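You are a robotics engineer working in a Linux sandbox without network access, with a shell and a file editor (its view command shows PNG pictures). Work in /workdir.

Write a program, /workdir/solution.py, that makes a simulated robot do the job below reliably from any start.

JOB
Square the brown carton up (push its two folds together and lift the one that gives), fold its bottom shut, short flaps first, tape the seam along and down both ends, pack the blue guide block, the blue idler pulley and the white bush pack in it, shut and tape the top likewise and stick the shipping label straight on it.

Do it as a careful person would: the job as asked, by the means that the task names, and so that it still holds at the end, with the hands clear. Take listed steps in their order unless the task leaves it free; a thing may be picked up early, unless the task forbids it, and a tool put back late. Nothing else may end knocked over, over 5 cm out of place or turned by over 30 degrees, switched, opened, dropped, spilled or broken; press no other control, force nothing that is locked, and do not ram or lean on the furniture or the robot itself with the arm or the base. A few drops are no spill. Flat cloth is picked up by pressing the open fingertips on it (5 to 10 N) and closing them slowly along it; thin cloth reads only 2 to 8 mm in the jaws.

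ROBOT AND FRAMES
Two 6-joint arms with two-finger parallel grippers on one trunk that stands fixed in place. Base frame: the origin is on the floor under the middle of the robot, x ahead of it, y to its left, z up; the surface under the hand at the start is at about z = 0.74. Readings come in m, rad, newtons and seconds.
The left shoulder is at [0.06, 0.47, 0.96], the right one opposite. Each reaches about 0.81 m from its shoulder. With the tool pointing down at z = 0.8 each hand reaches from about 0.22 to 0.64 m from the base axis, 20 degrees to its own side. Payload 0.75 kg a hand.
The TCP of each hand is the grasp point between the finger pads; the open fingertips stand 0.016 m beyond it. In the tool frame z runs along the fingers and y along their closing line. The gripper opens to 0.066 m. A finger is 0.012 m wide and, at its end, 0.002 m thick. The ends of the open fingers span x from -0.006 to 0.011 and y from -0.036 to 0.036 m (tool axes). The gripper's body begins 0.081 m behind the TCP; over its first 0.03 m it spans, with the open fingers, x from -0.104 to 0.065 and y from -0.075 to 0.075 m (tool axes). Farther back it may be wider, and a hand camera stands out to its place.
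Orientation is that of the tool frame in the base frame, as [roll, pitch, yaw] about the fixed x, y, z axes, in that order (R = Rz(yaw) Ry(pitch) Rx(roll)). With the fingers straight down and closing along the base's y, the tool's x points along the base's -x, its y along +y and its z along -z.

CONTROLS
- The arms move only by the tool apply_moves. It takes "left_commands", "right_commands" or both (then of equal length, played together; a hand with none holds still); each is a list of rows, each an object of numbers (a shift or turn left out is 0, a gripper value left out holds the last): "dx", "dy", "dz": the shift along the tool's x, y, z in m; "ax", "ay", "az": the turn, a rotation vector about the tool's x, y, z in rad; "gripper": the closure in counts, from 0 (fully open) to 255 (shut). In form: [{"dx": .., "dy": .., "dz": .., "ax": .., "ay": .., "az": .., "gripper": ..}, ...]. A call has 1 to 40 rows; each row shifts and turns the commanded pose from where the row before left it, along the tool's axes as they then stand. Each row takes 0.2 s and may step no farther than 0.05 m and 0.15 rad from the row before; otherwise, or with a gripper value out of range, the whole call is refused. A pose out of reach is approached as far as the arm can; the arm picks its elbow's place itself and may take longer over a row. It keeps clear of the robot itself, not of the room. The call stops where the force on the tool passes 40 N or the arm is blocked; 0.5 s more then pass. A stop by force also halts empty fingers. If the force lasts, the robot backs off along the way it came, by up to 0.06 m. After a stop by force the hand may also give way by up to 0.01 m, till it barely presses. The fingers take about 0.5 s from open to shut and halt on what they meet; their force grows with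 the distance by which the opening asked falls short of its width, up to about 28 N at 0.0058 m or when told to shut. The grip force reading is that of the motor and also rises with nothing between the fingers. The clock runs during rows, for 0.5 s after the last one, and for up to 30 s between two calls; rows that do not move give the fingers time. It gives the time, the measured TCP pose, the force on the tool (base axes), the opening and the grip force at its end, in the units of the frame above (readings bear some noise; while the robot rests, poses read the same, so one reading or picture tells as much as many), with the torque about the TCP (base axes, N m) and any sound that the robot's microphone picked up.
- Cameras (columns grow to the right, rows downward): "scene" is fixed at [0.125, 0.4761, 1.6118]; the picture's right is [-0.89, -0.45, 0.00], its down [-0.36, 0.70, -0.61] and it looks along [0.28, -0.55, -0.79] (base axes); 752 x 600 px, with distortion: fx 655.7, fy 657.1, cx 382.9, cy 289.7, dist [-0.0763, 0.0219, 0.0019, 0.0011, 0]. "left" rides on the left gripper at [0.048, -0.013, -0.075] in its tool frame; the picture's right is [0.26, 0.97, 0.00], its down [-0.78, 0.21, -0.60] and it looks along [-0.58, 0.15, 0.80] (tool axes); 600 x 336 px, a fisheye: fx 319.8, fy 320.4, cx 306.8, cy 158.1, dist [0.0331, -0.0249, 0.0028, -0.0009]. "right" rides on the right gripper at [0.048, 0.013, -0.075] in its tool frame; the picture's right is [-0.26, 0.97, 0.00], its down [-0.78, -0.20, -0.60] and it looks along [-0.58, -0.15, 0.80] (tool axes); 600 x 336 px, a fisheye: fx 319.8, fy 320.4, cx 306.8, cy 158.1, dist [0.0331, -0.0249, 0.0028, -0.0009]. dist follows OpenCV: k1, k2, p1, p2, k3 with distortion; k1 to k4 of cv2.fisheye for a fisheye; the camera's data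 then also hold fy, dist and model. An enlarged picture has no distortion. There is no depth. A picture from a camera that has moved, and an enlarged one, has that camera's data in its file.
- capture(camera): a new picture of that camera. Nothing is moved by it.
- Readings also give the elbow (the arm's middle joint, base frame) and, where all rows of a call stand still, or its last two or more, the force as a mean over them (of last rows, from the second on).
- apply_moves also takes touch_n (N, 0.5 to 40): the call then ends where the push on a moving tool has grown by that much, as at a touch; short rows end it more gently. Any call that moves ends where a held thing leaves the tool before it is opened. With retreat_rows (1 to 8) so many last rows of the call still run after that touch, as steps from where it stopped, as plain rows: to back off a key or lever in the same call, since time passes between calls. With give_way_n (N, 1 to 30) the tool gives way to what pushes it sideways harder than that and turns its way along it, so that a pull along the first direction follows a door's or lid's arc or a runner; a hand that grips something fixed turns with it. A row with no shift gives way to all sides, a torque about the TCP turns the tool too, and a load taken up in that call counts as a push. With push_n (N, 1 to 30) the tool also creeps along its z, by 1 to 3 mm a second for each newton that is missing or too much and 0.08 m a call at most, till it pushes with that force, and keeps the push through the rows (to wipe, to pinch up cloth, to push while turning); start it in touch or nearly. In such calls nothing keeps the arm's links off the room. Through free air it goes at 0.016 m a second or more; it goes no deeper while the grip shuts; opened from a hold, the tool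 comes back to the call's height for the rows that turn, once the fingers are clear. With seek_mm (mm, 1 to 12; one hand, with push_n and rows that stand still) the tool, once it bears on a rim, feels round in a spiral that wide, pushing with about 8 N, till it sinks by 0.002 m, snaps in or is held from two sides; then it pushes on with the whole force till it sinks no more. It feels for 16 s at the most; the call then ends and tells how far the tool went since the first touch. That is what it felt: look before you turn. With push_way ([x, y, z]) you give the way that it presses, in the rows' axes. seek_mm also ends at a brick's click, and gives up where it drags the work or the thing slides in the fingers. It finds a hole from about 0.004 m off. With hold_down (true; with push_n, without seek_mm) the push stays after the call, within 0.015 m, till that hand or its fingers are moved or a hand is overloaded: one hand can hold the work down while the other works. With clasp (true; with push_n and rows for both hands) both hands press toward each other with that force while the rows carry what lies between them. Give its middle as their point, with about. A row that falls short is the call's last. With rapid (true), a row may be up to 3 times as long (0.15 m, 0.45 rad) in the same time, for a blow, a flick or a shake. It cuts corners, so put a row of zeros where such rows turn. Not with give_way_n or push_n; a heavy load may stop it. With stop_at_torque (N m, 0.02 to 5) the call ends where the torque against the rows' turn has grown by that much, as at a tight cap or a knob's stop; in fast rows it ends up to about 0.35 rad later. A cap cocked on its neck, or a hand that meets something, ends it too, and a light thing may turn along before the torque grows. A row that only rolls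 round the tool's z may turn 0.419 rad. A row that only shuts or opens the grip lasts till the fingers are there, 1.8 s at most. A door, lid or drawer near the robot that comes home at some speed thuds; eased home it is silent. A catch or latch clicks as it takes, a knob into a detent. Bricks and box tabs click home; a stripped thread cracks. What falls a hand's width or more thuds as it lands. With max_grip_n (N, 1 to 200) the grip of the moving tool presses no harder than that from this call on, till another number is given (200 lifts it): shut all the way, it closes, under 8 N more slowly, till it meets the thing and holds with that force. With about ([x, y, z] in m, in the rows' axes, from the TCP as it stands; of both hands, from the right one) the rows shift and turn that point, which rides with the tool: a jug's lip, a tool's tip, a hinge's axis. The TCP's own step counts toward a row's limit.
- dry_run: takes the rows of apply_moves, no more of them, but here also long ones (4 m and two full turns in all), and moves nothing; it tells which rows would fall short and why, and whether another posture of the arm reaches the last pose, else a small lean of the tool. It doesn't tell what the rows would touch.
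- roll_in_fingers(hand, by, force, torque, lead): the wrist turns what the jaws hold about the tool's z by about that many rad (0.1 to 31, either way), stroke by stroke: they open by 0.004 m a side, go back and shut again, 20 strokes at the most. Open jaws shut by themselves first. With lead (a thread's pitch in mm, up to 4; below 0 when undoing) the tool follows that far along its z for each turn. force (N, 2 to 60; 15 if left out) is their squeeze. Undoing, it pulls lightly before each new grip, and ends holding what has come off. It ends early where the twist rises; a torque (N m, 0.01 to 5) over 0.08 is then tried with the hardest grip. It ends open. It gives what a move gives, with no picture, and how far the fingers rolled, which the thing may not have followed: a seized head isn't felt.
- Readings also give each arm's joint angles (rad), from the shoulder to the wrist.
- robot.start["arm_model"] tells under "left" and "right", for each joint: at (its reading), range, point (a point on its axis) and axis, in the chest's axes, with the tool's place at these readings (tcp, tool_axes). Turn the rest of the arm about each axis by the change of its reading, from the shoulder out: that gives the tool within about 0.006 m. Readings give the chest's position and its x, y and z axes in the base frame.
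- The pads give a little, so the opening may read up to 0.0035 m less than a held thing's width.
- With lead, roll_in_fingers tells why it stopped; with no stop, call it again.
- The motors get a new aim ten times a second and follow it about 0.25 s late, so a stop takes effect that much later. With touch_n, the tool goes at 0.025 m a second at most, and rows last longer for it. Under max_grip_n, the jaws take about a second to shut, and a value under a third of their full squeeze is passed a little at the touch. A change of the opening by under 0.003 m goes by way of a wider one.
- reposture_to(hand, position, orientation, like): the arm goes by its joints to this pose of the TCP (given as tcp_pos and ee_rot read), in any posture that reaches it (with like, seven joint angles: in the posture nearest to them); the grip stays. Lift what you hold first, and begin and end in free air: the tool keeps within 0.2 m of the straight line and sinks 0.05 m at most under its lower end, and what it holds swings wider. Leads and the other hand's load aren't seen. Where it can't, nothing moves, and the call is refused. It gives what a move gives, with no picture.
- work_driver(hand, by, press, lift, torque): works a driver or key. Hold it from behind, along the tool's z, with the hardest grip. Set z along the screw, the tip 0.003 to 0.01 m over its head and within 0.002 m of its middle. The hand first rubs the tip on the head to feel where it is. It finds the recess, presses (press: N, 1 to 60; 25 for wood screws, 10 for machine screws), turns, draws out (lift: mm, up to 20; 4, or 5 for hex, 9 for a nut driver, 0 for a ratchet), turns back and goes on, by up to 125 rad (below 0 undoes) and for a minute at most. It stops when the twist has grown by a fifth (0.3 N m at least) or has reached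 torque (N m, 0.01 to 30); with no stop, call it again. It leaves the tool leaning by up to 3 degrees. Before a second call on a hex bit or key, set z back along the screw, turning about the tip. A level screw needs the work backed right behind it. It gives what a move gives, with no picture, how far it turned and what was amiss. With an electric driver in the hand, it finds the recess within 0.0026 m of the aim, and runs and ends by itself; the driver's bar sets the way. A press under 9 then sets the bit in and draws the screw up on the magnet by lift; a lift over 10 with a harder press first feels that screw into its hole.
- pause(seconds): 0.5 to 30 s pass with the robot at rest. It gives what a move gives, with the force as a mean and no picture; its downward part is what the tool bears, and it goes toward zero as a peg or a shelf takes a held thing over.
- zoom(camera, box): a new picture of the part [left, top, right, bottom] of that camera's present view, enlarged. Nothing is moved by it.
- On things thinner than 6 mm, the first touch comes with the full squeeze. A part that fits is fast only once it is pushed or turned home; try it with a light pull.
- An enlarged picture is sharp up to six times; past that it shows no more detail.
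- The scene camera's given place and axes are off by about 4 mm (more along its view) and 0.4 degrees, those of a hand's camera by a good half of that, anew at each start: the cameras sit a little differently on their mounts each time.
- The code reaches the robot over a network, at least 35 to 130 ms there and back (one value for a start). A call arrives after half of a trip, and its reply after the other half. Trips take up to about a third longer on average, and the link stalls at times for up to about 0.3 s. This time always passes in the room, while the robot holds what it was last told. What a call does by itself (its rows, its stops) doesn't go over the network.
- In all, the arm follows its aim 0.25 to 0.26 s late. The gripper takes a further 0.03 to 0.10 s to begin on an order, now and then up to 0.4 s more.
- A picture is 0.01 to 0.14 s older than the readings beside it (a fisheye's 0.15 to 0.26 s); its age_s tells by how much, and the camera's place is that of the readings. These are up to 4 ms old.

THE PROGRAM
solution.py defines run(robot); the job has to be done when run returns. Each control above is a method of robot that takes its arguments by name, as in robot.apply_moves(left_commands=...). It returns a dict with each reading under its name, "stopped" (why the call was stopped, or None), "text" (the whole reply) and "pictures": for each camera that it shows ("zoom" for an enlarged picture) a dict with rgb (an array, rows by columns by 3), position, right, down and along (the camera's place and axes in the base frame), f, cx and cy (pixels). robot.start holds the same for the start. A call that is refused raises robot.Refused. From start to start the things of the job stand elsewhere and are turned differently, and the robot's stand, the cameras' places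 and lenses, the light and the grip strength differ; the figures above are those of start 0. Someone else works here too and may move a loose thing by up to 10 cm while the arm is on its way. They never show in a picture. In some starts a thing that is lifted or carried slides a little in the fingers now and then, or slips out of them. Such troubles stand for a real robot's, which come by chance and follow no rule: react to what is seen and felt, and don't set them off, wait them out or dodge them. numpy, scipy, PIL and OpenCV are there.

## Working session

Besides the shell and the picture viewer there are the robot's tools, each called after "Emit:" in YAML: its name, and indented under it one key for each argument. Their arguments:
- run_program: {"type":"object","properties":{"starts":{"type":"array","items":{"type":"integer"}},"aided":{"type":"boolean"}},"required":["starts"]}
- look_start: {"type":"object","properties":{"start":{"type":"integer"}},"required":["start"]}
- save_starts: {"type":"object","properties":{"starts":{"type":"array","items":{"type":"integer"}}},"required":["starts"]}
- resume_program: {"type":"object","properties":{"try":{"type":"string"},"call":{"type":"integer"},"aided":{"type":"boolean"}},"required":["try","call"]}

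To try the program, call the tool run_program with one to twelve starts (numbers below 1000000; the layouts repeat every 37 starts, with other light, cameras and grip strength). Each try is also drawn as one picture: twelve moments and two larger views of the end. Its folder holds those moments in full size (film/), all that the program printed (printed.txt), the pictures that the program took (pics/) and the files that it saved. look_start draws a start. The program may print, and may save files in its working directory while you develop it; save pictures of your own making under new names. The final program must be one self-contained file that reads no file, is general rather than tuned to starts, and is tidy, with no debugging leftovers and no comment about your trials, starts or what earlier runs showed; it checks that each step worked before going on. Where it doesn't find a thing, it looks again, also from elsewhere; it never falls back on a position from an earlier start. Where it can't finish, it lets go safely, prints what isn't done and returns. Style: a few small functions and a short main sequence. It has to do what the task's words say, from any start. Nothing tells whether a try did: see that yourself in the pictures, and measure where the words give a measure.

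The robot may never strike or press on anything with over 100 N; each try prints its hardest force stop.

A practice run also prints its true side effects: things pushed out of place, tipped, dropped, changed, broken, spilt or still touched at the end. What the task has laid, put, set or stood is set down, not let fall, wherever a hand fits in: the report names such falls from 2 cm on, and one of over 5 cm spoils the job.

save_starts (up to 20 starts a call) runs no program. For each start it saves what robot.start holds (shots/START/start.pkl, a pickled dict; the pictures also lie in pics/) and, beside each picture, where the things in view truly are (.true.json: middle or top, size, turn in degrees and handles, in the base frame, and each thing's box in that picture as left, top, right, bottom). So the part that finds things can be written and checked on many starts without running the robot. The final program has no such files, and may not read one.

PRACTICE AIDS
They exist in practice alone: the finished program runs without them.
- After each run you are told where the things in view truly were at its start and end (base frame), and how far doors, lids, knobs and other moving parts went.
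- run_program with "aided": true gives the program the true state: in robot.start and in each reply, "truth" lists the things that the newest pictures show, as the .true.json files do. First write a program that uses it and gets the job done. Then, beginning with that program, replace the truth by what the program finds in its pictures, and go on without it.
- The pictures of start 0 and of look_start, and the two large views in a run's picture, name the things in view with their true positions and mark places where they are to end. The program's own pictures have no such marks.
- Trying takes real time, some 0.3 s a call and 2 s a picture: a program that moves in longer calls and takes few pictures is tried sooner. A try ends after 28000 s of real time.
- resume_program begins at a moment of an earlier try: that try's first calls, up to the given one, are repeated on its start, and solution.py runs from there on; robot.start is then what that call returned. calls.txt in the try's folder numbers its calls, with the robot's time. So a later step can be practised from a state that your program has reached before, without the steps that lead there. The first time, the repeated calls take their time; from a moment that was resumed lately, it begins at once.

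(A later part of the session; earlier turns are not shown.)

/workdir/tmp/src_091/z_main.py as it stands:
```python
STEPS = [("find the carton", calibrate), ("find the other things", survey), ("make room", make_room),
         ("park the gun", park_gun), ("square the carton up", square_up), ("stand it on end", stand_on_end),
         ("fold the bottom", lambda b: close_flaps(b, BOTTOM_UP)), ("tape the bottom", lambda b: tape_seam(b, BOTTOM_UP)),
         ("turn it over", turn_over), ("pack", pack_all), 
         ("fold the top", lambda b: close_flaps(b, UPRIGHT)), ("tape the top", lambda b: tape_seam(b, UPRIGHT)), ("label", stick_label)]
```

```bash
cd /workdir && cat src/d_goods.py
```

```text
# ------------------------------------------------------------------ the goods

FEEDER = cuboid((-0.057, 0.087), (-0.06, 0.06), (0, LABEL_HEIGHT + 0.003))
WORK_ZONE = cuboid((0.1, 0.53), (-0.7, 0.17), (TABLE - 0.1, TABLE + 0.1))
PACKING, OPEN_BOX = Place(0.37, 0, 20), standing_box(WALL + CARD, 0, 0, 0).corners
GRIP_HEIGHT = 0.008


def survey(bench):
    """Find the edges of the table and the things of the job."""
    bench.stand_clear(WHOLE_TABLE)
    grid = level_grid(vec(0.5, 0.2, TABLE), 80, 0.005)
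    bare = cv2.medianBlur(bench.look().sample("table", grid), 5) > 0.5
    bench.table_front = grid[0, bare.sum(axis=0) > 20, 0].min()
    bench.table_left = grid[bare.sum(axis=1) > 20, 0, 1].max()
    for thing in (LABEL, *GOODS):
        bench.places[thing.name] = Place(0.42, 0.15, 0)
        bench.find([thing], 0.4, 90)
    bench.places[GUN.name] = Place(0.52, -0.55, 15)
    _, bench.gun_home = find_gun(bench)


def hand_points(gap):
    """Points on the outside of the hand, from between its fingertips."""
    fingers = [(x * (0.006 + 0.36 * up), side * (gap / 2 + thickness), -up) for up in np.arange(0, 0.08, 0.007)
               for thickness in (0.1 * up, 0.003 + 0.43 * up) for x in (-1, 0, 1) for side in (-1, 1)]
    return np.vstack([fingers, HAND_BODY, cylinder(0, 0, 0.04, (-0.16, -0.19, -0.22))])


def hand_room(pose, solids):
    """How far the hand keeps from the solids at the pose and on its way there."""
    return clearance(np.vstack([pose.backed(back).to_world(hand_points(pose.gap)) for back in (0, 0.05)]), solids)


def obstacles(bench, thing):
    """The solids that the hand has to keep off when it handles this thing."""
    others = [LABEL._replace(solids=[FEEDER]), bench.carton, *GOODS]
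    return [bench.places[other.name].to_world(other.corners) for other in others if other.name != thing.name]


def grips(thing):
    """Ways to hold the thing across its width, in its own frame, each with how far it is from plain and central."""
    length, width, _ = thing.size
    play = 0.6 * (length - width)
    for yaw, offset, lean in itertools.product(range(0, 360, 180 if play > 0.005 else 20), {0, play, -play}, (0, 25, -25)):
        grip = Pose(vec(offset, 0, GRIP_HEIGHT), pointing(yaw, 90 + lean), min(OPEN, width + 0.016))
        yield grip, abs(offset) / 20 + abs(lean) / 20000


def gripping(place, grip, cant=0):
    """Where the hand is when it holds a thing at the place by this grip; a canted hand reaches farther."""
    return Pose(place.to_world(grip.tip + 0.012 * abs(sin(cant)) * Z), place.axes @ turn(X, cant) @ grip.axes, grip.gap)


def grasps(arm, thing, place):
    """The poses in which the arm can take the thing, each with the grip that it gives and how awkward it is."""
    for (grip, oddness), cant in itertools.product(grips(thing), (0, 12, -12, 24, -24)):
        pose = gripping(place, grip, cant)
        joints = arm.posture_for([pose.backed(0.06), pose, pose.but(0.04 * Z + 0.005 * unit(pose.tip - arm.shoulder))])
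        if joints is not None:
            yield pose, grip, oddness + (abs(joints[5]) + 4 * abs(cant)) / 20000


def best_grasp(bench, thing, place):
    """The pose with most room for the hand, and the grip that it gives."""
    def merit(pose, _, awkwardness):
        room = hand_room(pose, solids)
        return min(room, 0.004) + min(room, 0.02) / 50 - awkwardness

    solids, options = obstacles(bench, thing), list(grasps(bench.left, thing, place))
    if not options:
        raise Failed(f"the {thing.name} is out of reach")
    return max(options, key=lambda option: merit(*option))[:2]


def packing_place(bench):
    return PACKING.clear_of(bench.places[LABEL.name].to_world(FEEDER), OPEN_BOX, 0.03, (-0.042, 0.008))


def is_hemmed_in(bench, thing, place):
    """Whether the label's feeder and the carton, where that is packed, leave the hand no room at the thing."""
    solids = bench.places[LABEL.name].to_world(FEEDER), packing_place(bench).to_world(OPEN_BOX)
    return all(hand_room(pose, solids) < 0.004 for pose, _, _ in grasps(bench.left, thing, place))


def within_reach(arm, poses, *then, most=64):
    """The poses, leant away from the shoulder as far as the arm's reach demands."""
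    across = turn(Z, bearing(poses[0].tip - arm.shoulder)) @ Y
    options = ([pose.but(axes=turn(across, -lean) @ pose.axes) for pose in poses] for lean in range(0, most + 1, 4))
    return next((leant for leant in options if arm.reaches(*leant, *then)), poses)


def overhead(arm, pose, height):
    return within_reach(arm, [pose.slack(height * Z, speed=FAST)], pose)[0]


def find_good(bench, thing):
    return bench.find(SHAPES[thing.name], 0.4, 90)


def hover_and_look(bench, thing):
    """Find the thing and look at it once more from above; give its shape and place."""
    arm = bench.left
    for _ in range(4):
        shape, place = find_good(bench, thing)
        grasp, _ = best_grasp(bench, shape, place)
        hover = grasp.but(0.05 * grasp.axes[:, 0] + (bench.headroom - TABLE) * Z, gap=OPEN)
        bench.travel({arm: [*within_reach(arm, [hover], grasp), grasp]}, bench.headroom)
        sighting = identify(bench.look(arm), SHAPES[thing.name], place, 0.03, 90)
        if sighting:
            return sighting
    return find_good(bench, thing)


def holds(bench):
    return bench.load is not None and abs(bench.left.gap - bench.load[0].size[1] + 0.002) < 0.007


def pick(bench, thing, unless=None):
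    """Lift the thing with the left hand, and note its shape and the grip as the load; say whether that was done."""
    arm = bench.left
    for _ in range(6):
        shape, place = hover_and_look(bench, thing)
        if unless and unless(bench, shape, place):
            return False
        grasp, grip = best_grasp(bench, shape, place)
        approach = [overhead(arm, grasp.backed(0.05), 0.08), grasp.backed(0.035 + shape.roll / 3000)]
        bench.perform({arm: approach}, bench.headroom)
        if bench.settle(arm):
            bench.move({arm: [grasp.but(speed=SLOW)]})
        if arm.pose.tip[2] < grasp.tip[2] + 0.011:
            shut, out = grasp.but(gap=SHUT), 0.033 * Z + 0.025 * unit(place.at() - bench.places[LABEL.name].at())
            bench.move({arm: [*[shut] * 4, shut.but(out * Z, speed=SLOW), *within_reach(arm, [shut.but(out), shut.but(out + 0.09 * Z)])]})
            bench.load = shape, grip.but(gap=SHUT)
            if holds(bench):
                return True
            bench.load = None
            if arm.gap > 0.01:
                bench.move({arm: [shut.but(out * Z), shut.but(0.005 * Z, speed=SLOW), grasp.but(0.005 * Z, gap=OPEN)]})
        bench.move({arm: [pose.but(gap=OPEN) for pose in approach[::-1]]})
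    raise Failed(f"the {thing.name} cannot be picked up")


def free_spot(bench, shape, grip):
    """A place beside the work zone with room for the thing, and the hand's pose there: canted, to lay a tipped thing flat."""
    def merit(place, pose):
        corners = place.to_world(np.vstack([shape.corners, shape.corners + (0, -0.05 * (pose.axes.T @ place.axes)[2, 1], 0)]))
        margin = min(corners[:, 0].min() - bench.table_front, bench.table_left - corners[:, 1].max(),
                     clearance(corners, [WORK_ZONE]) + 0.01)
        if margin < 0.012 or not bench.left.reaches(pose.backed(0.04), pose, pose.but(0.12 * Z)):
            return -1
        plain = Pose(place.at(z=GRIP_HEIGHT), pointing(bearing(pose.axes[:, 1]) - 90, 90), OPEN)
        room = min(clearance(corners, solids), hand_room(pose.but(gap=OPEN), solids), hand_room(plain, solids))
        return min(room, 0.03) + min(margin, 0.03) / 3 - place.y / 100

    solids = [*obstacles(bench, shape), packing_place(bench).to_world(OPEN_BOX)]
    places = [Place(*spot) for spot in cuboid(np.arange(0.3, 0.57, 0.02), np.arange(0.2, 0.5, 0.02), (0, 90, 180, 270))]
    options = [(place, gripping(place, grip, cant)) for place in places for cant in ((44, -44) if shape.roll else [0])]
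    return max(options, key=lambda option: merit(*option))


def set_aside(bench):
    """Put the load of the left hand down where there is room."""
    arm, (place, down) = bench.left, free_spot(bench, *bench.load)
    down, away = down.but(0.002 * Z), down.backed(0.04, gap=OPEN, speed=SLOW)
    bench.travel({arm: [down.but(0.12 * Z), down]}, bench.headroom)
    if holds(bench):
        bench.move({arm: [down.but(0.04 * Z), down.but(push=-2 * Z, speed=SLOW)]})
        bench.move({arm: [arm.aim.slack(gap=OPEN)] * 2 + [away, overhead(arm, away, 0.09)]})
    bench.places[bench.load[0].name], bench.load = place, None


def in_the_way(bench, thing):
    place = bench.places[thing.name]
    return clearance(place.to_world(thing.corners), [WORK_ZONE]) < -0.01 or is_hemmed_in(bench, thing, place)


def clear_goods(bench):
    """Move the goods away from where the carton is worked on."""
    for _ in range(9):
        pending = [thing for thing in GOODS if in_the_way(bench, thing)]
        if not pending:
            return
        pick(bench, max(pending, key=lambda thing: bench.places[thing.name].y))
        set_aside(bench)
        for thing in GOODS:
            find_good(bench, thing)
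    raise Failed("the goods cannot be moved out of the way")
```

```bash
cd /workdir && cat src/a_core.py src/c_bench.py
```

```text
"""Erect, tape, pack, close and label a carton with two soft arms.

Lengths are in metres, forces in newtons, joint angles in radians and all other
angles in degrees. The arms are springs, so a force is exerted by aiming beyond
the point of contact by as much as the joints give under that force.
"""
import contextlib
import itertools
import re
from typing import NamedTuple

import cv2
import numpy as np
from scipy.ndimage import map_coordinates
from scipy.optimize import least_squares
from scipy.spatial import ConvexHull
from scipy.spatial.transform import Rotation


class Failed(Exception):
    """A step cannot be finished."""


# ------------------------------------------------------------------ geometry

X, Y, Z = np.eye(3)
ZERO = np.zeros(3)
TABLE = 0.74


def vec(*numbers):
    return np.array(numbers, float)


def norm(v):
    return np.linalg.norm(v, axis=-1)


def unit(v):
    return v / norm(v)[..., None]


def sin(angle):
    return np.sin(np.radians(angle))


def cos(angle):
    return np.cos(np.radians(angle))


def wrap(angle, period=360):
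    return (angle + period / 2) % period - period / 2


def bearing(v):
    return np.degrees(np.arctan2(v[1], v[0]))


def rotation(vector):
    return cv2.Rodrigues(np.asarray(vector, float))[0]


def rotation_vector(matrix):
    return Rotation.from_matrix(matrix).as_rotvec()


def turn(axis, angle):
    return rotation(axis * np.radians(angle))


def pointing(heading, dip, roll=0):
    """Tool axes with the fingers dipped below a heading; at roll 0 the camera is underneath."""
    return turn(Z, heading) @ turn(Y, 90 + dip) @ turn(Z, roll)


def frame(z, towards_x):
    y = unit(np.cross(z, towards_x))
    return np.column_stack([np.cross(y, unit(z)), y, unit(z)])


def cuboid(xs, ys, zs):
    return np.array(list(itertools.product(xs, ys, zs)), float)


def cylinder(x, y, radius, zs):
    return np.array([(x + radius * cos(a), y + radius * sin(a), z) for a in range(0, 360, 18) for z in zs])


def clearance(points, solids):
    """The least distance of the points from any of the convex solids."""
    return min(((points @ faces[:, :3].T + faces[:, 3]).max(axis=1).min()
                for faces in (ConvexHull(solid).equations for solid in solids)), default=1.0)


def gap_between(one, other):
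    """The distance between the footprints of two convex solids; below zero where they overlap."""
    ways = np.array([turn(Z, angle) @ X for angle in range(0, 360, 3)]).T
    return ((one @ ways).min(axis=0) - (other @ ways).max(axis=0)).max()


class Place(NamedTuple):
    """A frame that stands on the table."""
    x: float
    y: float
    yaw: float

    @property
    def axes(self):
        return turn(Z, self.yaw)

    def at(self, x=0.0, y=0.0, z=0.0):
        return self.to_world(vec(x, y, z))

    def shifted(self, x, y):
        return Place(*self.at(x, y)[:2], self.yaw)

    def to_world(self, points):
        return points @ self.axes.T + (self.x, self.y, TABLE)

    def to_local(self, points):
        return (points - (self.x, self.y, TABLE)) @ self.axes

    def is_near(self, other, distance, angle):
        return norm(self.at() - other.at()) < distance and abs(wrap(self.yaw - other.yaw)) < angle

    def clear_of(self, solid, corners, room, shift):
        """The place, moved by as much of a shift as gives a thing with these corners room beside the solid."""
        options = [self.shifted(*(share * vec(*shift))) for share in np.linspace(0, 1, 7)]
        return next((place for place in options if gap_between(place.to_world(corners), solid) > room), options[-1])

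    def towards(self, other, share):
        return Place(*(self + share * vec(other.x - self.x, other.y - self.y, wrap(other.yaw - self.yaw))))


# ------------------------------------------------------------------ the arms

UPPER_ARM, ELBOW_CRANK, FOREARM, HAND = np.hypot(0.3, 0.06), np.arctan2(0.06, 0.3), 0.3, 0.2158
TIP_BEYOND_TCP, STRAIGHT_WRIST, ACROSS_CHEST = 0.016, 0.14, 1.7
JOINT_LOW = vec(-3.054, -1.815, 0.46, -3.054, -1.832, -3.054)
JOINT_HIGH = vec(3.054, 1.221, 3.106, 3.054, 2.199, 3.054)
STIFFNESS = vec(78, 265, 200, 100, 250, 10.4)
FRICTION = vec(0.002, 0.011, 0.007, 0.003, 0.003, 0.003)
SAG = vec(0, 0.007, 0.005, 0, 0, 0)
HAND_BODY = np.vstack([cuboid((-0.02, 0.02), np.linspace(-0.075, 0.075, 7), (-0.094, -0.119)),
                       cuboid((-0.104, -0.08, -0.055), (-0.022, 0.022), (-0.121, -0.156)),
                       cuboid([0.065], (-0.03, 0.03), [-0.085])])
STAND_FRONT, STAND_TOP = 0.19, 0.86
OPEN, SHUT = 0.066, 0.0
FAST, SLOW, CREEP = 0.18, 0.07, 0.035
ROW_TIME, ROW_SHIFT, ROW_TURN, ROWS_PER_CALL = 0.2, 0.046, 0.14, 40


class Pose(NamedTuple):
    """A waypoint: fingertips, tool axes, jaw opening, the force and moment to exert, and the speed."""
    tip: np.ndarray
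    axes: np.ndarray
    gap: float = None
    push: np.ndarray = ZERO
    twist: np.ndarray = ZERO
    speed: float = FAST

    def but(self, shift=ZERO, **changes):
        return self._replace(tip=self.tip + shift, **changes)

    def slack(self, shift=ZERO, **changes):
        return self.but(shift, push=ZERO, twist=ZERO, **changes)

    def backed(self, distance, **changes):
        return self.slack(-distance * self.axes[:, 2], **changes)

    def towards(self, goal, share):
        swing = rotation(share * rotation_vector(self.axes.T @ goal.axes))
        return Pose(self.tip + share * (goal.tip - self.tip), self.axes @ swing,
                    self.gap if goal.gap is None else goal.gap,
                    self.push + share * (goal.push - self.push), self.twist + share * (goal.twist - self.twist))

    def to_world(self, points):
        return self.tip + points @ self.axes.T

    def meets_stand(self):
        return any(x < STAND_FRONT and z < STAND_TOP for x, _, z in self.to_world(HAND_BODY))

    def rows_to(self, goal):
        way = max(norm(goal.tip - self.tip), 0.25 * norm(rotation_vector(self.axes.T @ goal.axes)),
                  0.002 * norm(goal.push - self.push))
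        return int(way / goal.speed / ROW_TIME) + (1 if goal.gap in (None, self.gap) else 2)


def joint_legs(start, goal):
    """Small steps between two postures: one leg, or the two before and after the wrist bends the other way.

    An arm swings to or from its parking place across the chest only while it is folded.
    """
    first = vec(goal[0], *start[1:]) if abs(start[0]) > ACROSS_CHEST else start
    last = vec(start[0], *goal[1:]) if abs(goal[0]) > ACROSS_CHEST else goal
    legs = [(start, first, last, goal)]
    if start[4] * goal[4] < 0:
        before, after = (vec(*(first + last)[:4] / 2, np.copysign(0.3, end[4]), (first + last)[5] / 2) for end in (start, goal))
        legs = [(start, first, before), (after, last, goal)]
    return [np.vstack([leg[0], *(np.linspace(a, b, int(norm(b - a) / 0.13) + 2)[1:] for a, b in zip(leg, leg[1:]) if a is not b)])
            for leg in legs]


class Arm:
    """Kinematics of one arm, its latest readings and what it was last told."""

    def __init__(self, name, side, reply):
        self.name, self.side = name, side
        self.shoulder = vec(0.06, 0.47 * side, 0.96)
        self.joint_error = np.zeros(6)
        self.camera_error = np.zeros(6)
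        self.sent_gap = OPEN
        self.read(reply)
        self.forget_aim()

    def read(self, reply):
        self.read_joints = self.mirror * np.delete(reply[self.name + "_joint angles"], 2)
        self.read_tcp = np.array(reply[self.name + "_tcp_pos"])
        self.read_axes = Rotation.from_euler("xyz", reply[self.name + "_ee_rot"]).as_matrix()
        self.gap = reply[self.name + "_opening"]
        self.force = np.array(reply[self.name + "_force"])

    @property
    def mirror(self):
        return vec(-self.side, 1, 1, -self.side, 1, -self.side)

    @property
    def joints(self):
        return self.read_joints + self.joint_error

    @property
    def pose(self):
        return self.forward(self.joints)

    def forget_sent(self):
        """After a stop or a change of posture the robot aims about where it stands."""
        self.sent, self.sent_joints, self.arrivals = Pose(self.read_tcp, self.read_axes), self.read_joints, 0

    def review_sent(self):
        """Rows are relative, so what the robot aims at shows only in where the free arm comes to rest."""
        self.arrivals = min(self.arrivals + 1, 6)
        self.sent = self.sent.towards(self.tcp(self.read_joints - SAG + FRICTION * self.drag), 1 / self.arrivals)

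    def forget_aim(self):
        self.forget_sent()
        self.drag = np.zeros(6)
        self.aim_here()

    def aim_here(self):
        self.aim, self.aim_joints, self.trim = self.pose.but(gap=self.sent_gap), self.joints, ZERO

    def skeleton(self, joints):
        """Shoulder, elbow, wrist and fingertips, and the tool axes."""
        upper = rotation(Z * joints[0]) @ rotation(Y * joints[1])
        fore = upper @ rotation(Y * joints[2])
        axes = fore @ rotation(Z * joints[3]) @ rotation(Y * joints[4]) @ rotation(Z * joints[5])
        links = [self.shoulder, upper @ (0.06, 0, 0.3), FOREARM * fore[:, 2], HAND * axes[:, 2]]
        return np.cumsum(links, axis=0), axes

    def forward(self, joints):
        points, axes = self.skeleton(joints)
        return Pose(points[3], axes)

    def postures(self, pose):
        """Joint angles for the pose with the wrist either way round; none where it is too far."""
        wrist = pose.tip - HAND * pose.axes[:, 2] - self.shoulder
        span = norm(wrist)
        if span > UPPER_ARM + FOREARM - 0.002:
            return []
        waist = np.arctan2(wrist[1], wrist[0])
        lean = (np.arctan2(norm(wrist[:2]), wrist[2]) - ELBOW_CRANK
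                - np.arccos((UPPER_ARM ** 2 + span ** 2 - FOREARM ** 2) / (2 * UPPER_ARM * span)))
        elbow = np.pi + ELBOW_CRANK - np.arccos((UPPER_ARM ** 2 + FOREARM ** 2 - span ** 2) / (2 * UPPER_ARM * FOREARM))
        rest = (rotation(Z * waist) @ rotation(Y * (lean + elbow))).T @ pose.axes
        twist, spin = np.arctan2(rest[1, 2], rest[0, 2]), np.arctan2(rest[2, 1], -rest[2, 0])
        bend = np.arccos(np.clip(rest[2, 2], -1, 1))
        return [vec(waist, lean, elbow, twist, bend, spin),
                vec(waist, lean, elbow, wrap(twist + np.pi, 2 * np.pi), -bend, wrap(spin + np.pi, 2 * np.pi))]

    def inverse(self, pose, near):
        options = [near + wrap(joints - near, 2 * np.pi) for joints in self.postures(pose)]
        return min(options, key=lambda joints: np.abs(joints - near).sum(), default=None)

    def margin(self, joints):
        """How far the joints are from their limits."""
        if joints is None:
            return -1.0
        return min((joints - self.joint_error - JOINT_LOW).min(), (JOINT_HIGH - joints + self.joint_error).min())

    def posture_for(self, poses, bent=STRAIGHT_WRIST):
        """The posture at the first pose from which all the others are reached best, or None."""
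        way = [a.towards(b, share) for a, b in zip(poses, poses[1:]) for share in (0.25, 0.5, 0.75, 1)]
        if any(pose.meets_stand() for pose in poses):
            return None
        best, best_score = None, -np.inf
        for first in self.postures(poses[0]):
            joints, margin = first, self.margin(first)
            for pose in way:
                if margin > 0:
                    joints = self.inverse(pose, joints)
                    margin = -1 if joints is None else min(margin, self.margin(joints), abs(joints[4]) - bent)
            score = min(margin, 0.3) - 0.01 * np.abs(first - self.aim_joints).sum()
            if margin > 0.03 and score > best_score:
                best, best_score = first, score
        return best

    def reaches(self, *poses):
        return self.posture_for(poses) is not None

    def radial(self, point, dip, swing=0, roll=0):
        """Tool axes that point away from the shoulder, the way in which the arm is stiffest."""
        return pointing(bearing(point - self.shoulder) + swing, dip, roll)

    def give(self, joints, pose):
        """How far the joints give when the tool exerts the pose's force and moment."""
        (shoulder, elbow, wrist, tip), axes = self.skeleton(joints)
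        hinge, fore = rotation(Z * joints[0]) @ Y, unit(wrist - elbow)
        spindles = np.array([Z, hinge, hinge, fore, rotation(fore * joints[3]) @ hinge, axes[:, 2]])
        levers = tip - np.array([shoulder, shoulder, elbow, wrist, wrist, wrist])
        return np.sum(spindles * (np.cross(levers, pose.push) + pose.twist), axis=1) / STIFFNESS

    def order(self, pose, joints=None):
        """Take the pose as the next aim; give the joint readings and the opening to ask for."""
        if joints is None:
            joints = self.inverse(pose.but(self.trim), self.aim_joints)
        if self.margin(joints) < -0.02:
            raise Failed(f"the {self.name} hand cannot reach {pose.tip.round(3)}")
        self.drag = np.clip(self.drag + (joints - self.aim_joints) / 0.004, -1, 1)
        self.aim, self.aim_joints = pose, joints
        asked = joints - self.joint_error - SAG + FRICTION * self.drag + self.give(joints, pose)
        return np.clip(asked, JOINT_LOW + 0.005, JOINT_HIGH - 0.005), pose.gap

    def tcp(self, joints):
        return self.forward(joints).backed(TIP_BEYOND_TCP)

    def rows_needed(self, start, goal):
        for count in itertools.count(int(np.abs(goal - start).max() / 0.25) + 1):
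            poses = [self.tcp(joints) for joints in np.linspace(start, goal, count + 1)]
            if all(norm(b.tip - a.tip) < ROW_SHIFT and norm(rotation_vector(a.axes.T @ b.axes)) < ROW_TURN
                   for a, b in zip(poses, poses[1:])):
                return count

    def row(self, joints, gap):
        """The row of apply_moves that takes the commanded pose on to these joint readings."""
        pose = self.tcp(joints)
        step = np.r_[self.sent.axes.T @ (pose.tip - self.sent.tip), rotation_vector(self.sent.axes.T @ pose.axes)]
        row = dict(zip(("dx", "dy", "dz", "ax", "ay", "az"), step.round(7).tolist()))
        row["gripper"] = float(255 * (1 - gap / OPEN))
        self.sent, self.sent_joints, self.sent_gap = pose, joints, gap
        return row

    def halt_at(self, joints, gap, fell_short):
        """A row out of reach ends a call; the robot goes on aiming at that row, as far as it can."""
        self.row(self.read_joints - SAG + self.give(self.joints, self.aim) if fell_short else joints, gap)
        self.aim, self.aim_joints = self.pose.but(gap=gap, push=self.aim.push, twist=self.aim.twist), self.joints

    def raised(self, joints, height):
        while self.forward(joints).tip[2] < height and joints[1] > -1.5:
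            joints = joints - vec(0, 0.01, 0, 0, 0, 0)
        return joints

    def legs_to(self, poses, over):
        """Swing joint by joint to the first pose, with the fingertips above a height on the way."""
        goal = self.posture_for(poses, STRAIGHT_WRIST * self.reaches(*poses))
        if goal is None:
< truncated lines 366-403 >
...       """One call of apply_moves; say whether it ran to its end."""
        reply = self.call("apply_moves", **{arm.name + "_commands": [arm.row(*step) for step in own]
                                            for arm, own in steps.items()})
        short = {key.split()[0]: int(re.search(r"\d+", text)[0]) for key, text in reply.items() if "out of reach" in key}
        if short:
            for arm, own in steps.items():
                arm.halt_at(*own[min(short.values()) - 1], arm.name in short)
        return self.ran_on(reply, steps) and not short

    def play(self, orders):
        """Cut the arms' orders into rows and send them; say whether they ran to the end."""
        steps = {arm: [(arm.sent_joints, arm.sent_gap)] for arm in orders}
        for index in range(max(map(len, orders.values()), default=0)):
            now = {arm: (steps[arm][-1][0], *own[min(index, len(own) - 1)]) for arm, own in orders.items()}
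            count = max(arm.rows_needed(start, joints) for arm, (start, joints, _) in now.items())
            for arm, (start, joints, gap) in now.items():
                steps[arm] += [(between, gap) for between in np.linspace(start, joints, count + 1)[1:]]
        for first in range(1, max(map(len, steps.values()), default=0), ROWS_PER_CALL):
            if not self.send({arm: own[first:first + ROWS_PER_CALL] for arm, own in steps.items()}):
                return False
        for arm in orders:
            arm.aim_joints = arm.inverse(arm.forward(arm.aim_joints), arm.joints)
        return True

    def move(self, plan):
        """Go in straight lines through the waypoints, the arms in step with each other."""
        orders = {arm: [] for arm in plan}
        for index in range(max(map(len, plan.values()))):
            legs = {arm: (arm.aim, poses[min(index, len(poses) - 1)]) for arm, poses in plan.items()}
            count = max(start.rows_to(goal) for start, goal in legs.values())
            for arm, (start, goal) in legs.items():
                orders[arm] += [arm.order(start.towards(goal, (row + 1) / count)) for row in range(count)]
        return self.play(orders)

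    def reposture(self, arm, joints, gap):
        """Go by the joints to these readings; rows cannot take the wrist through straight."""
        pose = arm.tcp(joints)
        try:
            reply = self.call("reposture_to", hand=arm.name, position=pose.tip.tolist(),
                              orientation=Rotation.from_matrix(pose.axes).as_euler("xyz").tolist(),
                              like=np.insert(arm.mirror * joints, 2, 0).tolist())
        except self.robot.Refused:
            return self.play({arm: [(joints, gap)]})
        arm.forget_sent()
        return self.ran_on(reply, [arm])

    def travel(self, plan, over):
        """Go through the air to the first waypoints, in postures that suit the following ones."""
        for _ in range(3):
            legs = {arm: arm.legs_to(poses, over) for arm, poses in plan.items()}
            later = {arm: own[1] for arm, own in legs.items() if own[1:]}
            if self.play({arm: own[0] for arm, own in legs.items()}) and (
                    not later or all(self.reposture(arm, *leg[0]) for arm, leg in later.items()) and self.play(later)):
                for arm in plan:
                    if not plan[arm][0].push.any():
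                        arm.review_sent()
                return
            over += 0.03
        raise Failed("an arm was stopped on its way")

    def perform(self, plan, over):
        self.travel(plan, over)
        return self.move({arm: poses[1:] for arm, poses in plan.items()})

    def settle(self, arm, ways=X + Y):
        """Trim away what the joints' friction leaves between the tool and its aim; say whether the tool is free."""
        for _ in range(3):
            miss = (arm.aim.tip - arm.pose.tip) * ways
            if 0.0015 < norm(miss) < 0.02:
                arm.trim = arm.trim + 0.8 * miss
                self.move({arm: [arm.aim]})
        return norm(arm.aim.tip - arm.pose.tip) < 0.013

    def bear(self, arm, way):
        """Trim the aim along a push to where the tool meets something, so that the force is as meant."""
        arm.trim = np.clip((arm.pose.tip - arm.aim.tip) @ way, -0.014, 0.014) * way
        self.move({arm: [arm.aim]})

    def wait(self, seconds):
        self.call("pause", seconds=seconds)
# ------------------------------------------------------------------ the bench

HIGH, PARKED = 1.0, 1.05
MIDDLE = Place(0.45, -0.15, 0)
WHOLE_TABLE = cuboid((0.32, 0.6), (-0.55, -0.33, -0.1, 0.1, 0.3), [TABLE])


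def folded(arm, waist):
    return Pose(vec(*arm.shoulder[:2], PARKED) + 0.27 * turn(Z, waist) @ X, pointing(waist, 90), OPEN)


def is_folded(arm, waist):
    return norm(folded(arm, waist).tip - arm.aim.tip) < 0.015


def sight_clearance(arm, joints, eye, points):
    """How far the arm stays from the lines of sight to the points."""
    bones = arm.skeleton(joints)[0]
    body = np.linspace(bones[:-1], bones[1:], 6).reshape(-1, 1, 3)
    return norm(body - np.linspace(eye, points, 30).reshape(-1, 3)).min()


def eye_pose(arm, eye, target, roll):
    """The pose in which the hand's camera is at the eye and sees the target between the open fingers."""
    sight = unit(target - eye)
    axes = turn(sight, roll) @ frame(sight, target - arm.shoulder + Z) @ frame(vec(-0.72, 0.19 * arm.side, 0.66), -X).T
    return Pose(eye - axes @ (0.048, -0.013 * arm.side, -0.091), axes, OPEN)


class Bench(Rig):
    """The robot with its cameras, and where things were last seen."""

    def __init__(self, robot):
        super().__init__(robot)
        pictures = robot.start["pictures"]
        self.tints = {name: table_tint(picture) for name, picture in pictures.items()}
        self.scene_eye, self.scene_error = np.array(pictures["scene"]["position"]), np.zeros(6)
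        self.places, self.carton = {}, FLAT
        self.table_front, self.table_left = -np.inf, np.inf
        self.gun_home = self.load = None

    @property
    def headroom(self):
        """The height at which the fingertips pass over everything on the table."""
        return TABLE + max(0.14, self.carton.size[2] + 0.045)

    def look(self, arm=None):
        """A view from the arm's camera, or else from the scene camera."""
        name = arm.name if arm else "scene"
        self.wait(0.6)
        picture = self.call("capture", camera=name)["pictures"][name]
        return View(picture, self.tints[name], self.table_left, arm).correct(self.scene_error)

    def fold_up(self, *arms):
        """Take the arms up and out of each other's way."""
        self.travel({arm: [folded(arm, 0)] for arm in arms if not is_folded(arm, np.degrees(arm.joints[0]))}, PARKED)

    def stand_clear(self, points):
        """Fold both arms up where they hide none of the points from the scene camera."""
        def merit(arm, waist):
            joints = arm.posture_for([folded(arm, waist)])
            room = sight_clearance(arm, joints, self.scene_eye, points)
            return min(room, 0.09) - 0.003 * abs(joints[0] - arm.joints[0])

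        waists = {arm: max(arm.side * vec(-105, -20, 0, 10, 40), key=lambda waist: merit(arm, waist)) for arm in self.arms}
        self.travel({arm: [folded(arm, waist)] for arm, waist in waists.items() if not is_folded(arm, waist)}, PARKED)

    def look_closely(self, arm, target, height, rolls=(0, 40, -40, 90, -90), aside=0, back=0.05):
        """A view of the target from the arm's camera, or None where the arm cannot bring it there."""
        home = turn(Z, bearing(arm.shoulder - target)) @ X
        for nearer, roll in itertools.product(np.arange(0, 0.5, 0.04), rolls):
            pose = eye_pose(arm, target + back * turn(Z, aside) @ home + nearer * home + height * Z, target, roll)
            joints = arm.posture_for([pose])
            if joints is not None and 0.25 < abs(joints[4]) < 1.9 and pose.tip[0] < 0.58 and pose.tip[1] > -0.62:
                self.travel({arm: [pose]}, HIGH)
                return self.look(arm)
        return None

    def views_of(self, points):
        """The scene with the arms out of it, then the table spot by spot from their cameras."""
        self.stand_clear(points)
        yield self.look()
        middle = points.mean(axis=0)
        for target in middle, *sorted(WHOLE_TABLE, key=lambda spot: norm(spot - middle)):
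            arm = min(self.arms, key=lambda arm: norm(arm.shoulder - target))
            self.fold_up(self.other(arm))
            yield self.look_closely(arm, target, 0.38)

    def find(self, shapes, reach, swing):
        """Which of its shapes a thing has now and where it is, sought around where it was."""
        name, place = shapes[0].name, self.places[shapes[0].name]
        for view in self.views_of(place.to_world(shapes[0].corners)):
            if view and name != FLAT.name:
                view.blank(shapes[0].colour, self.places[FLAT.name].to_world(self.carton.corners))
            sighting = identify(view, shapes, place, reach, swing)
            if sighting:
                self.places[name] = sighting[1]
                return sighting
        raise Failed(f"the {name} is not to be seen")


# ------------------------------------------------------------------ calibration

def flat_outline():
    """Points on the edges of the flat carton's upper layer, and the outward normals there."""
    short, long, crease = FLAT_SIDE - CARD, FLAT_SIDE, WALL / 2
    end, near, far = FOLD - CARD, SLOT + 0.0045, SLOT - 0.0045
    edges = [((0, FOLD), (crease, FOLD), Y), ((crease, end), (short, end), Y), ((short, end), (short, near), X),
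             ((short, near), (crease, near), -Y), ((crease, far), (long, far), Y), ((long, far), (long, -end), X),
             ((long, -end), (crease, -end), -Y), ((crease, -FOLD), (0, -FOLD), -Y)]
    half = np.array([((x, y, np.interp(y, (SLOT, FOLD), (0.013, 0.0075))) + 0.0012 * normal, normal)
                     for a, b, normal in edges for x, y in np.linspace(a, b, int(norm(vec(*a) - b) / 0.008))[1:-1]])
    return np.concatenate([half, half * (-1, 1, 1)]).swapaxes(0, 1)


OUTLINE, OUTWARD = flat_outline()
VIEWPOINTS = [(0.34, -130, 0, 0), (0.29, -75, -40, 0.2), (0.4, -25, 40, 0),
              (0.29, 25, 0, 0.3), (0.38, 75, 40, 0.2), (0.31, 130, -20, 0)]
JOINT_SPREAD = vec(0.02, 0.017, 0.016, 0.055, 0.017, 0.03)
CAMERA_SPREAD = vec(0.004, 0.004, 0.007, 0.007, 0.007, 0.007)
ERROR_SPREAD = np.r_[np.tile(np.r_[JOINT_SPREAD, 0.55 * CAMERA_SPREAD], 2), CAMERA_SPREAD, 0.1, 0.1, 20]


def edge_rays(view, place, reach):
    """Which outline points show as edges near where the place puts them, and the camera's rays to them."""
    points, normals = place.to_world(OUTLINE), OUTWARD @ place.axes.T
    probes = points + np.linspace(-reach, reach, 60)[:, None, None] * normals

    def beyond(colour, distance):
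        return view.sample(colour, probes + distance * normals)

    if reach > 0.015:
        drop = sum(beyond("card", -distance) - beyond("card", distance) for distance in (0.002, 0.005, 0.008)) - 4
    else:
        drop = np.exp(beyond("light", -0.002)) - np.exp(beyond("light", 0.002)) - 0.15
        drop *= (beyond("card", -0.005) > -0.3) & (np.sum(unit(view.position - points) * normals, axis=1) < 0.35)
    edges = probes[drop.argmax(axis=0), np.arange(len(points))]
    good = (drop.max(axis=0) > 0) & (view.sample("shown", edges + 0.006 * normals) > 0.9)
    return good, (edges[good] - view.position) @ view.axes


def fit_errors(bench, views, place):
    """Find the joint and camera errors that make all views agree on the flat carton; say whether they do."""
    def adopt(scaled):
        errors = scaled * ERROR_SPREAD
        for arm, own in zip(bench.arms, errors[:24].reshape(2, 12)):
            arm.joint_error, arm.camera_error = own[:6], own[6:]
        bench.scene_error = errors[24:30]
        for view in views:
            view.correct(bench.scene_error)
        return Place(*(errors[30:] + place))

    def misses(scaled):
        now, lengths = adopt(scaled), []
        for view, (good, rays) in zip(views, sightings):
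            hits = now.to_local(view.along_rays(view.position + rays @ view.axes.T, TABLE + OUTLINE[good, 2]))
            lengths.append(np.sum((hits - OUTLINE[good]) * OUTWARD[good], axis=1))
        return np.concatenate(lengths)

    def cost(scaled):
        miss = misses(scaled)
        return np.r_[miss / np.sqrt(1 + np.abs(miss) / (0.2 * reach)) / 0.002, scaled]

    scaled = np.zeros(len(ERROR_SPREAD))
    for reach in 0.03, 0.02, 0.01, 0.005:
        seen = adopt(scaled)
        sightings = [edge_rays(view, locate(view, FLAT, seen, 0.09, 12)[0] if reach > 0.025 else seen, reach) for view in views]
        scaled = least_squares(cost, scaled, ftol=1e-4).x
    bench.places[FLAT.name] = adopt(scaled)
    return np.percentile(np.abs(misses(scaled)), 75) < 0.0016 and np.percentile([good.mean() for good, _ in sightings], 25) > 0.25


def find_flat(bench, reach):
    """The flat carton, with its y towards the fold that is nearer to the slots in its upper side."""
    (_, place), view = bench.find([FLAT], reach, 90), bench.look()
    slots = vec(*(cuboid((-0.12, -0.1, -0.08, 0.08, 0.1, 0.12), [y], [0.012]) for y in np.arange(0.02, 0.05, 0.001)))
    bench.places[FLAT.name] = min(place, place._replace(yaw=wrap(place.yaw + 180)),
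                                  key=lambda turned: view.sample("light", turned.to_world(slots)).mean(axis=1).min())
    return bench.places[FLAT.name]


def match_tints(bench, arm, views, scene):
    """Take the table's tint in a hand's camera from the spots where the scene camera sees it bare."""
    grid = level_grid(MIDDLE.at(), 50, 0.01)
    bare = grid[cv2.blur(scene.sample("table", grid), (7, 7)) > 0.7]
    warm, yellow, shown = (np.concatenate([view.sample(key, bare) for view in views]) for key in ("warm", "yellow", "shown"))
    plain = (shown > 0.9) & (np.abs(warm) < 0.25)
    bench.tints[arm.name] += vec(np.median(warm[plain]), np.median(yellow[plain]))
    for view in views:
        view.maps = colour_maps(view.picture, bench.tints[arm.name])


def calibrate(bench):
    """Learn where the hands and cameras truly are by looking at the flat carton from many sides."""
    bench.places[FLAT.name] = MIDDLE
    for twist in 0, 25, -25:
        place, views = find_flat(bench, 0.4), [bench.look()]
        for arm in bench.arms:
            own = list(filter(None, [bench.look_closely(arm, place.at(), height, roll + twist + vec(0, 20, -20), aside, back)
                                     for height, roll, aside, back in VIEWPOINTS]))
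            match_tints(bench, arm, own, views[0])
            views += own
            bench.fold_up(arm)
        if find_flat(bench, 0.2).is_near(place, 0.005, 2) and fit_errors(bench, views, place):
            for arm in bench.arms:
                arm.aim_here()
            return
    raise Failed("the cameras do not agree on the flat carton")
```

```bash
cd /workdir && cat src/i_pack.py src/z_main.py; ls runs/113_start127/my | sed -n 1,200p | grep -E '^(30|31)'; grep -n -i "pulley\|label" runs/113_start127/log.txt | head -8; ls runs/113_start127
```

```text
# ------------------------------------------------------------------ packing

STOW_LEAN, HAND_WAIST = 20, vec(-0.02, 0, -0.107)
BERTHS = {BLOCK.name: (1, -0.01, 0, -0.018), PULLEY.name: (-1, -0.018, -15, 0), PACK.name: (-1, 0.014, 5, -0.026)}


def turn_over(bench):
    """Roll the carton onto its taped side, which the tape on its end then shows."""
    for _ in range(3):
        carry(bench, Clasp(find_box(bench, BOTTOM_UP, FLAPS_DOWN), 0.12, 40, 20), Clasp(packing_place(bench), 0.069, -140, -40))
        place = find_box(bench, UPRIGHT, FLAPS_UP)
        view = view_of_end(bench, bench.left, place, 0.08)
        if shows_tape(view, place, [HALF_LENGTH + CARD], 0.015 + TAPE_LEG / 2):
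            return
        if not shows_tape(view, place, [HALF_LENGTH + CARD], BOTTOM_UP - TAPE_LEG):
            break
    raise Failed("the carton cannot be turned over")


def stowing(thing, box):
    """The way to the thing's berth, out of the flaps' swing. The hand is so wide that it enters one side at a time."""
    def at(height, across, pitch, slid=0):
        axes = box.axes @ turn(Y, -side * STOW_LEAN) @ pointing(-90, 90 + pitch)
        return Pose(box.at(side * across, along + slid, height) - axes @ HAND_WAIST * (1, 1, 0), axes, speed=SLOW)

    (side, along, last_pitch, slide), (length, width, _) = BERTHS[thing.name], thing.size
    floor = 2 * CARD + GRIP_HEIGHT + (width * sin(STOW_LEAN) + length * abs(sin(last_pitch)) / 2) / 2
    return [at(0.24, 0, -16, 0.025), at(0.22, 0, -16, 0.02), at(0.17, 0, -12, 0.01), at(0.145, 0.007, -10), at(0.118, 0.007, -8),
            at(0.095, -0.006, -6), at(0.06, -0.004, last_pitch), at(floor + 0.011, -0.001, last_pitch),
            at(floor + 0.011, -0.001, last_pitch, slide), at(floor, 0, last_pitch, slide)]


def stow(bench, box):
    """Set the load of the left hand down in the carton; say whether it got there."""
    arm, thing = bench.left, bench.load[0]
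    way = stowing(thing, box)
    bench.travel({arm: way}, way[0].tip[2])
    if not holds(bench):
        return False
    bench.move({arm: way[:2]})
    bench.settle(arm)
    bench.move({arm: way[2:]})
    arrived = holds(bench) and arm.pose.tip[2] < way[-1].tip[2] + 0.011
    if arrived:
        bench.move({arm: [way[-1].but(gap=thing.size[1] + 0.011)] * 3})
        bench.load = None
    bench.move({arm: [pose for pose in way[-4::-1] if pose.tip[2] > arm.pose.tip[2]] or way[:1]})
    return arrived


def lies_inside(bench, thing, box):
    """Whether the thing shows in the carton, apart from those that were packed before it."""
    view, solids = bench.look_closely(bench.left, box.at(), 0.36), []
    for good in GOODS:
        sighting = identify(view, [shape._replace(proof=0.45) for shape in SHAPES[good.name]], box, 0.1, 90)
        inside = sighting and (np.abs(box.to_local(sighting[1].at())[:2]) < (HALF_WIDTH, HALF_LENGTH)).all()
        if good is thing:
            return inside and clearance(sighting[1].at(z=0.01)[None], solids) > 0.005
        if inside:
            solids.append(sighting[1].to_world(sighting[0].corners))


def fetch(bench, thing):
    """Pick the thing up, after moving the carton off if need be; say whether it can go straight in."""
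    if not pick(bench, thing, unless=is_hemmed_in):
        placed(bench, STATION, UPRIGHT, FLAPS_UP)
        pick(bench, thing)
        return False
    shape, grip = bench.load
    return not shape.roll and not grip.tip[0] and grip.axes[2, 2] < -0.99


def pack(bench, thing):
    for _ in range(7):
        box = measured(bench, placed(bench, packing_place(bench), UPRIGHT, FLAPS_UP))
        stowed = fetch(bench, thing) and stow(bench, box)
        if holds(bench):
            set_aside(bench)
        elif stowed or lies_inside(bench, thing, box):
            bench.places[thing.name] = box
            return
    raise Failed(f"the {thing.name} does not go into the carton")
# ------------------------------------------------------------------ the job

def return_gun(bench):
    carton = bench.places[FLAT.name].to_world(bench.carton.corners)
    home = bench.gun_home.clear_of(carton, GUN.corners, 0.02, (0, -0.025))
    places = (home.towards(GUN_PARK, share) for share in np.linspace(0, 1, 11))
    put_gun(bench, next((place for place in places if gun_grasp(bench.right, place)), GUN_PARK))


def let_go(bench):
    """Put down whatever the hands hold and take them clear of the table."""
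    for needed, action in ((holds(bench), lambda: set_aside(bench)), (has_gun(bench.right), lambda: lay_gun(bench, GUN_PARK)),
                           (True, lambda: bench.fold_up(*bench.arms))):
        for arm in bench.arms:
            arm.aim_here()
        if needed:
            with contextlib.suppress(Failed, bench.robot.Refused):
                action()


STEPS = [("find the carton", calibrate),
         ("find the other things", survey),
         ("make room", make_room),
         ("square the carton up", square_up),
         ("stand it on end", stand_on_end),
         ("fold the short bottom flaps", close_short, BOTTOM_UP),
         ("fold the long bottom flaps", close_long, BOTTOM_UP),
         ("tape the bottom", tape_seam, BOTTOM_UP),
         ("turn the carton over", turn_over),
         *((f"pack the {thing.name}", pack, thing) for thing in GOODS),
         ("fold the short top flaps", close_short, UPRIGHT),
         ("fold the long top flaps", close_long, UPRIGHT),
         ("tape the top", tape_seam, UPRIGHT),
         ("stick the label on", stick_label),
         ("put the tape gun back", return_gun)]


def accomplish(bench, name, step, *arguments):
    """Take a step, and once more with free hands if it fails; say whether it worked."""
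    for _ in range(2):
        try:
            step(bench, *arguments)
            return True
        except (Failed, bench.robot.Refused) as trouble:
            print(f"Could not {name}: {trouble}.")
            let_go(bench)
    return False


def run(robot):
    bench = Bench(robot)
    for done, step in enumerate(STEPS):
        if not accomplish(bench, *step):
            print(f"Not done: {', '.join(name for name, *_ in STEPS[done:])}.")
            return
    let_go(bench)
300_left.pkl
300_left.png
303_scene.pkl
303_scene.png
306_left.pkl
306_left.png
309_left.pkl
309_left.png
317_scene.pkl
317_scene.png
43:    see label75/0 585,170 y0.0 m0.85 ERR 0,0 y0.0
49:    see idler pulley26/0 314,252 y156.0 m0.82 ERR -0,1 y-30.0
79:    see idler pulley26/0 314,252 y-78.5 m0.83 ERR -0,1 y-84.5
80:    see idler pulley54/90 313,237 y-176.0 m0.75 ERR -1,-14 y-2.0
315:===== 10 pack the idler pulley
328:    see idler pulley26/0 311,250 y63.0 m0.92 ERR -3,-1 y57.0
329:    see idler pulley54/90 311,250 y-148.0 m0.42 ERR -3,-1 y26.0
332:    see idler pulley26/0 312,252 y-119.5 m0.95 ERR -2,1 y54.5
calls.txt
film
film.png
log.txt
my
pics
printed.txt
sol.txt
solution.py
state
```

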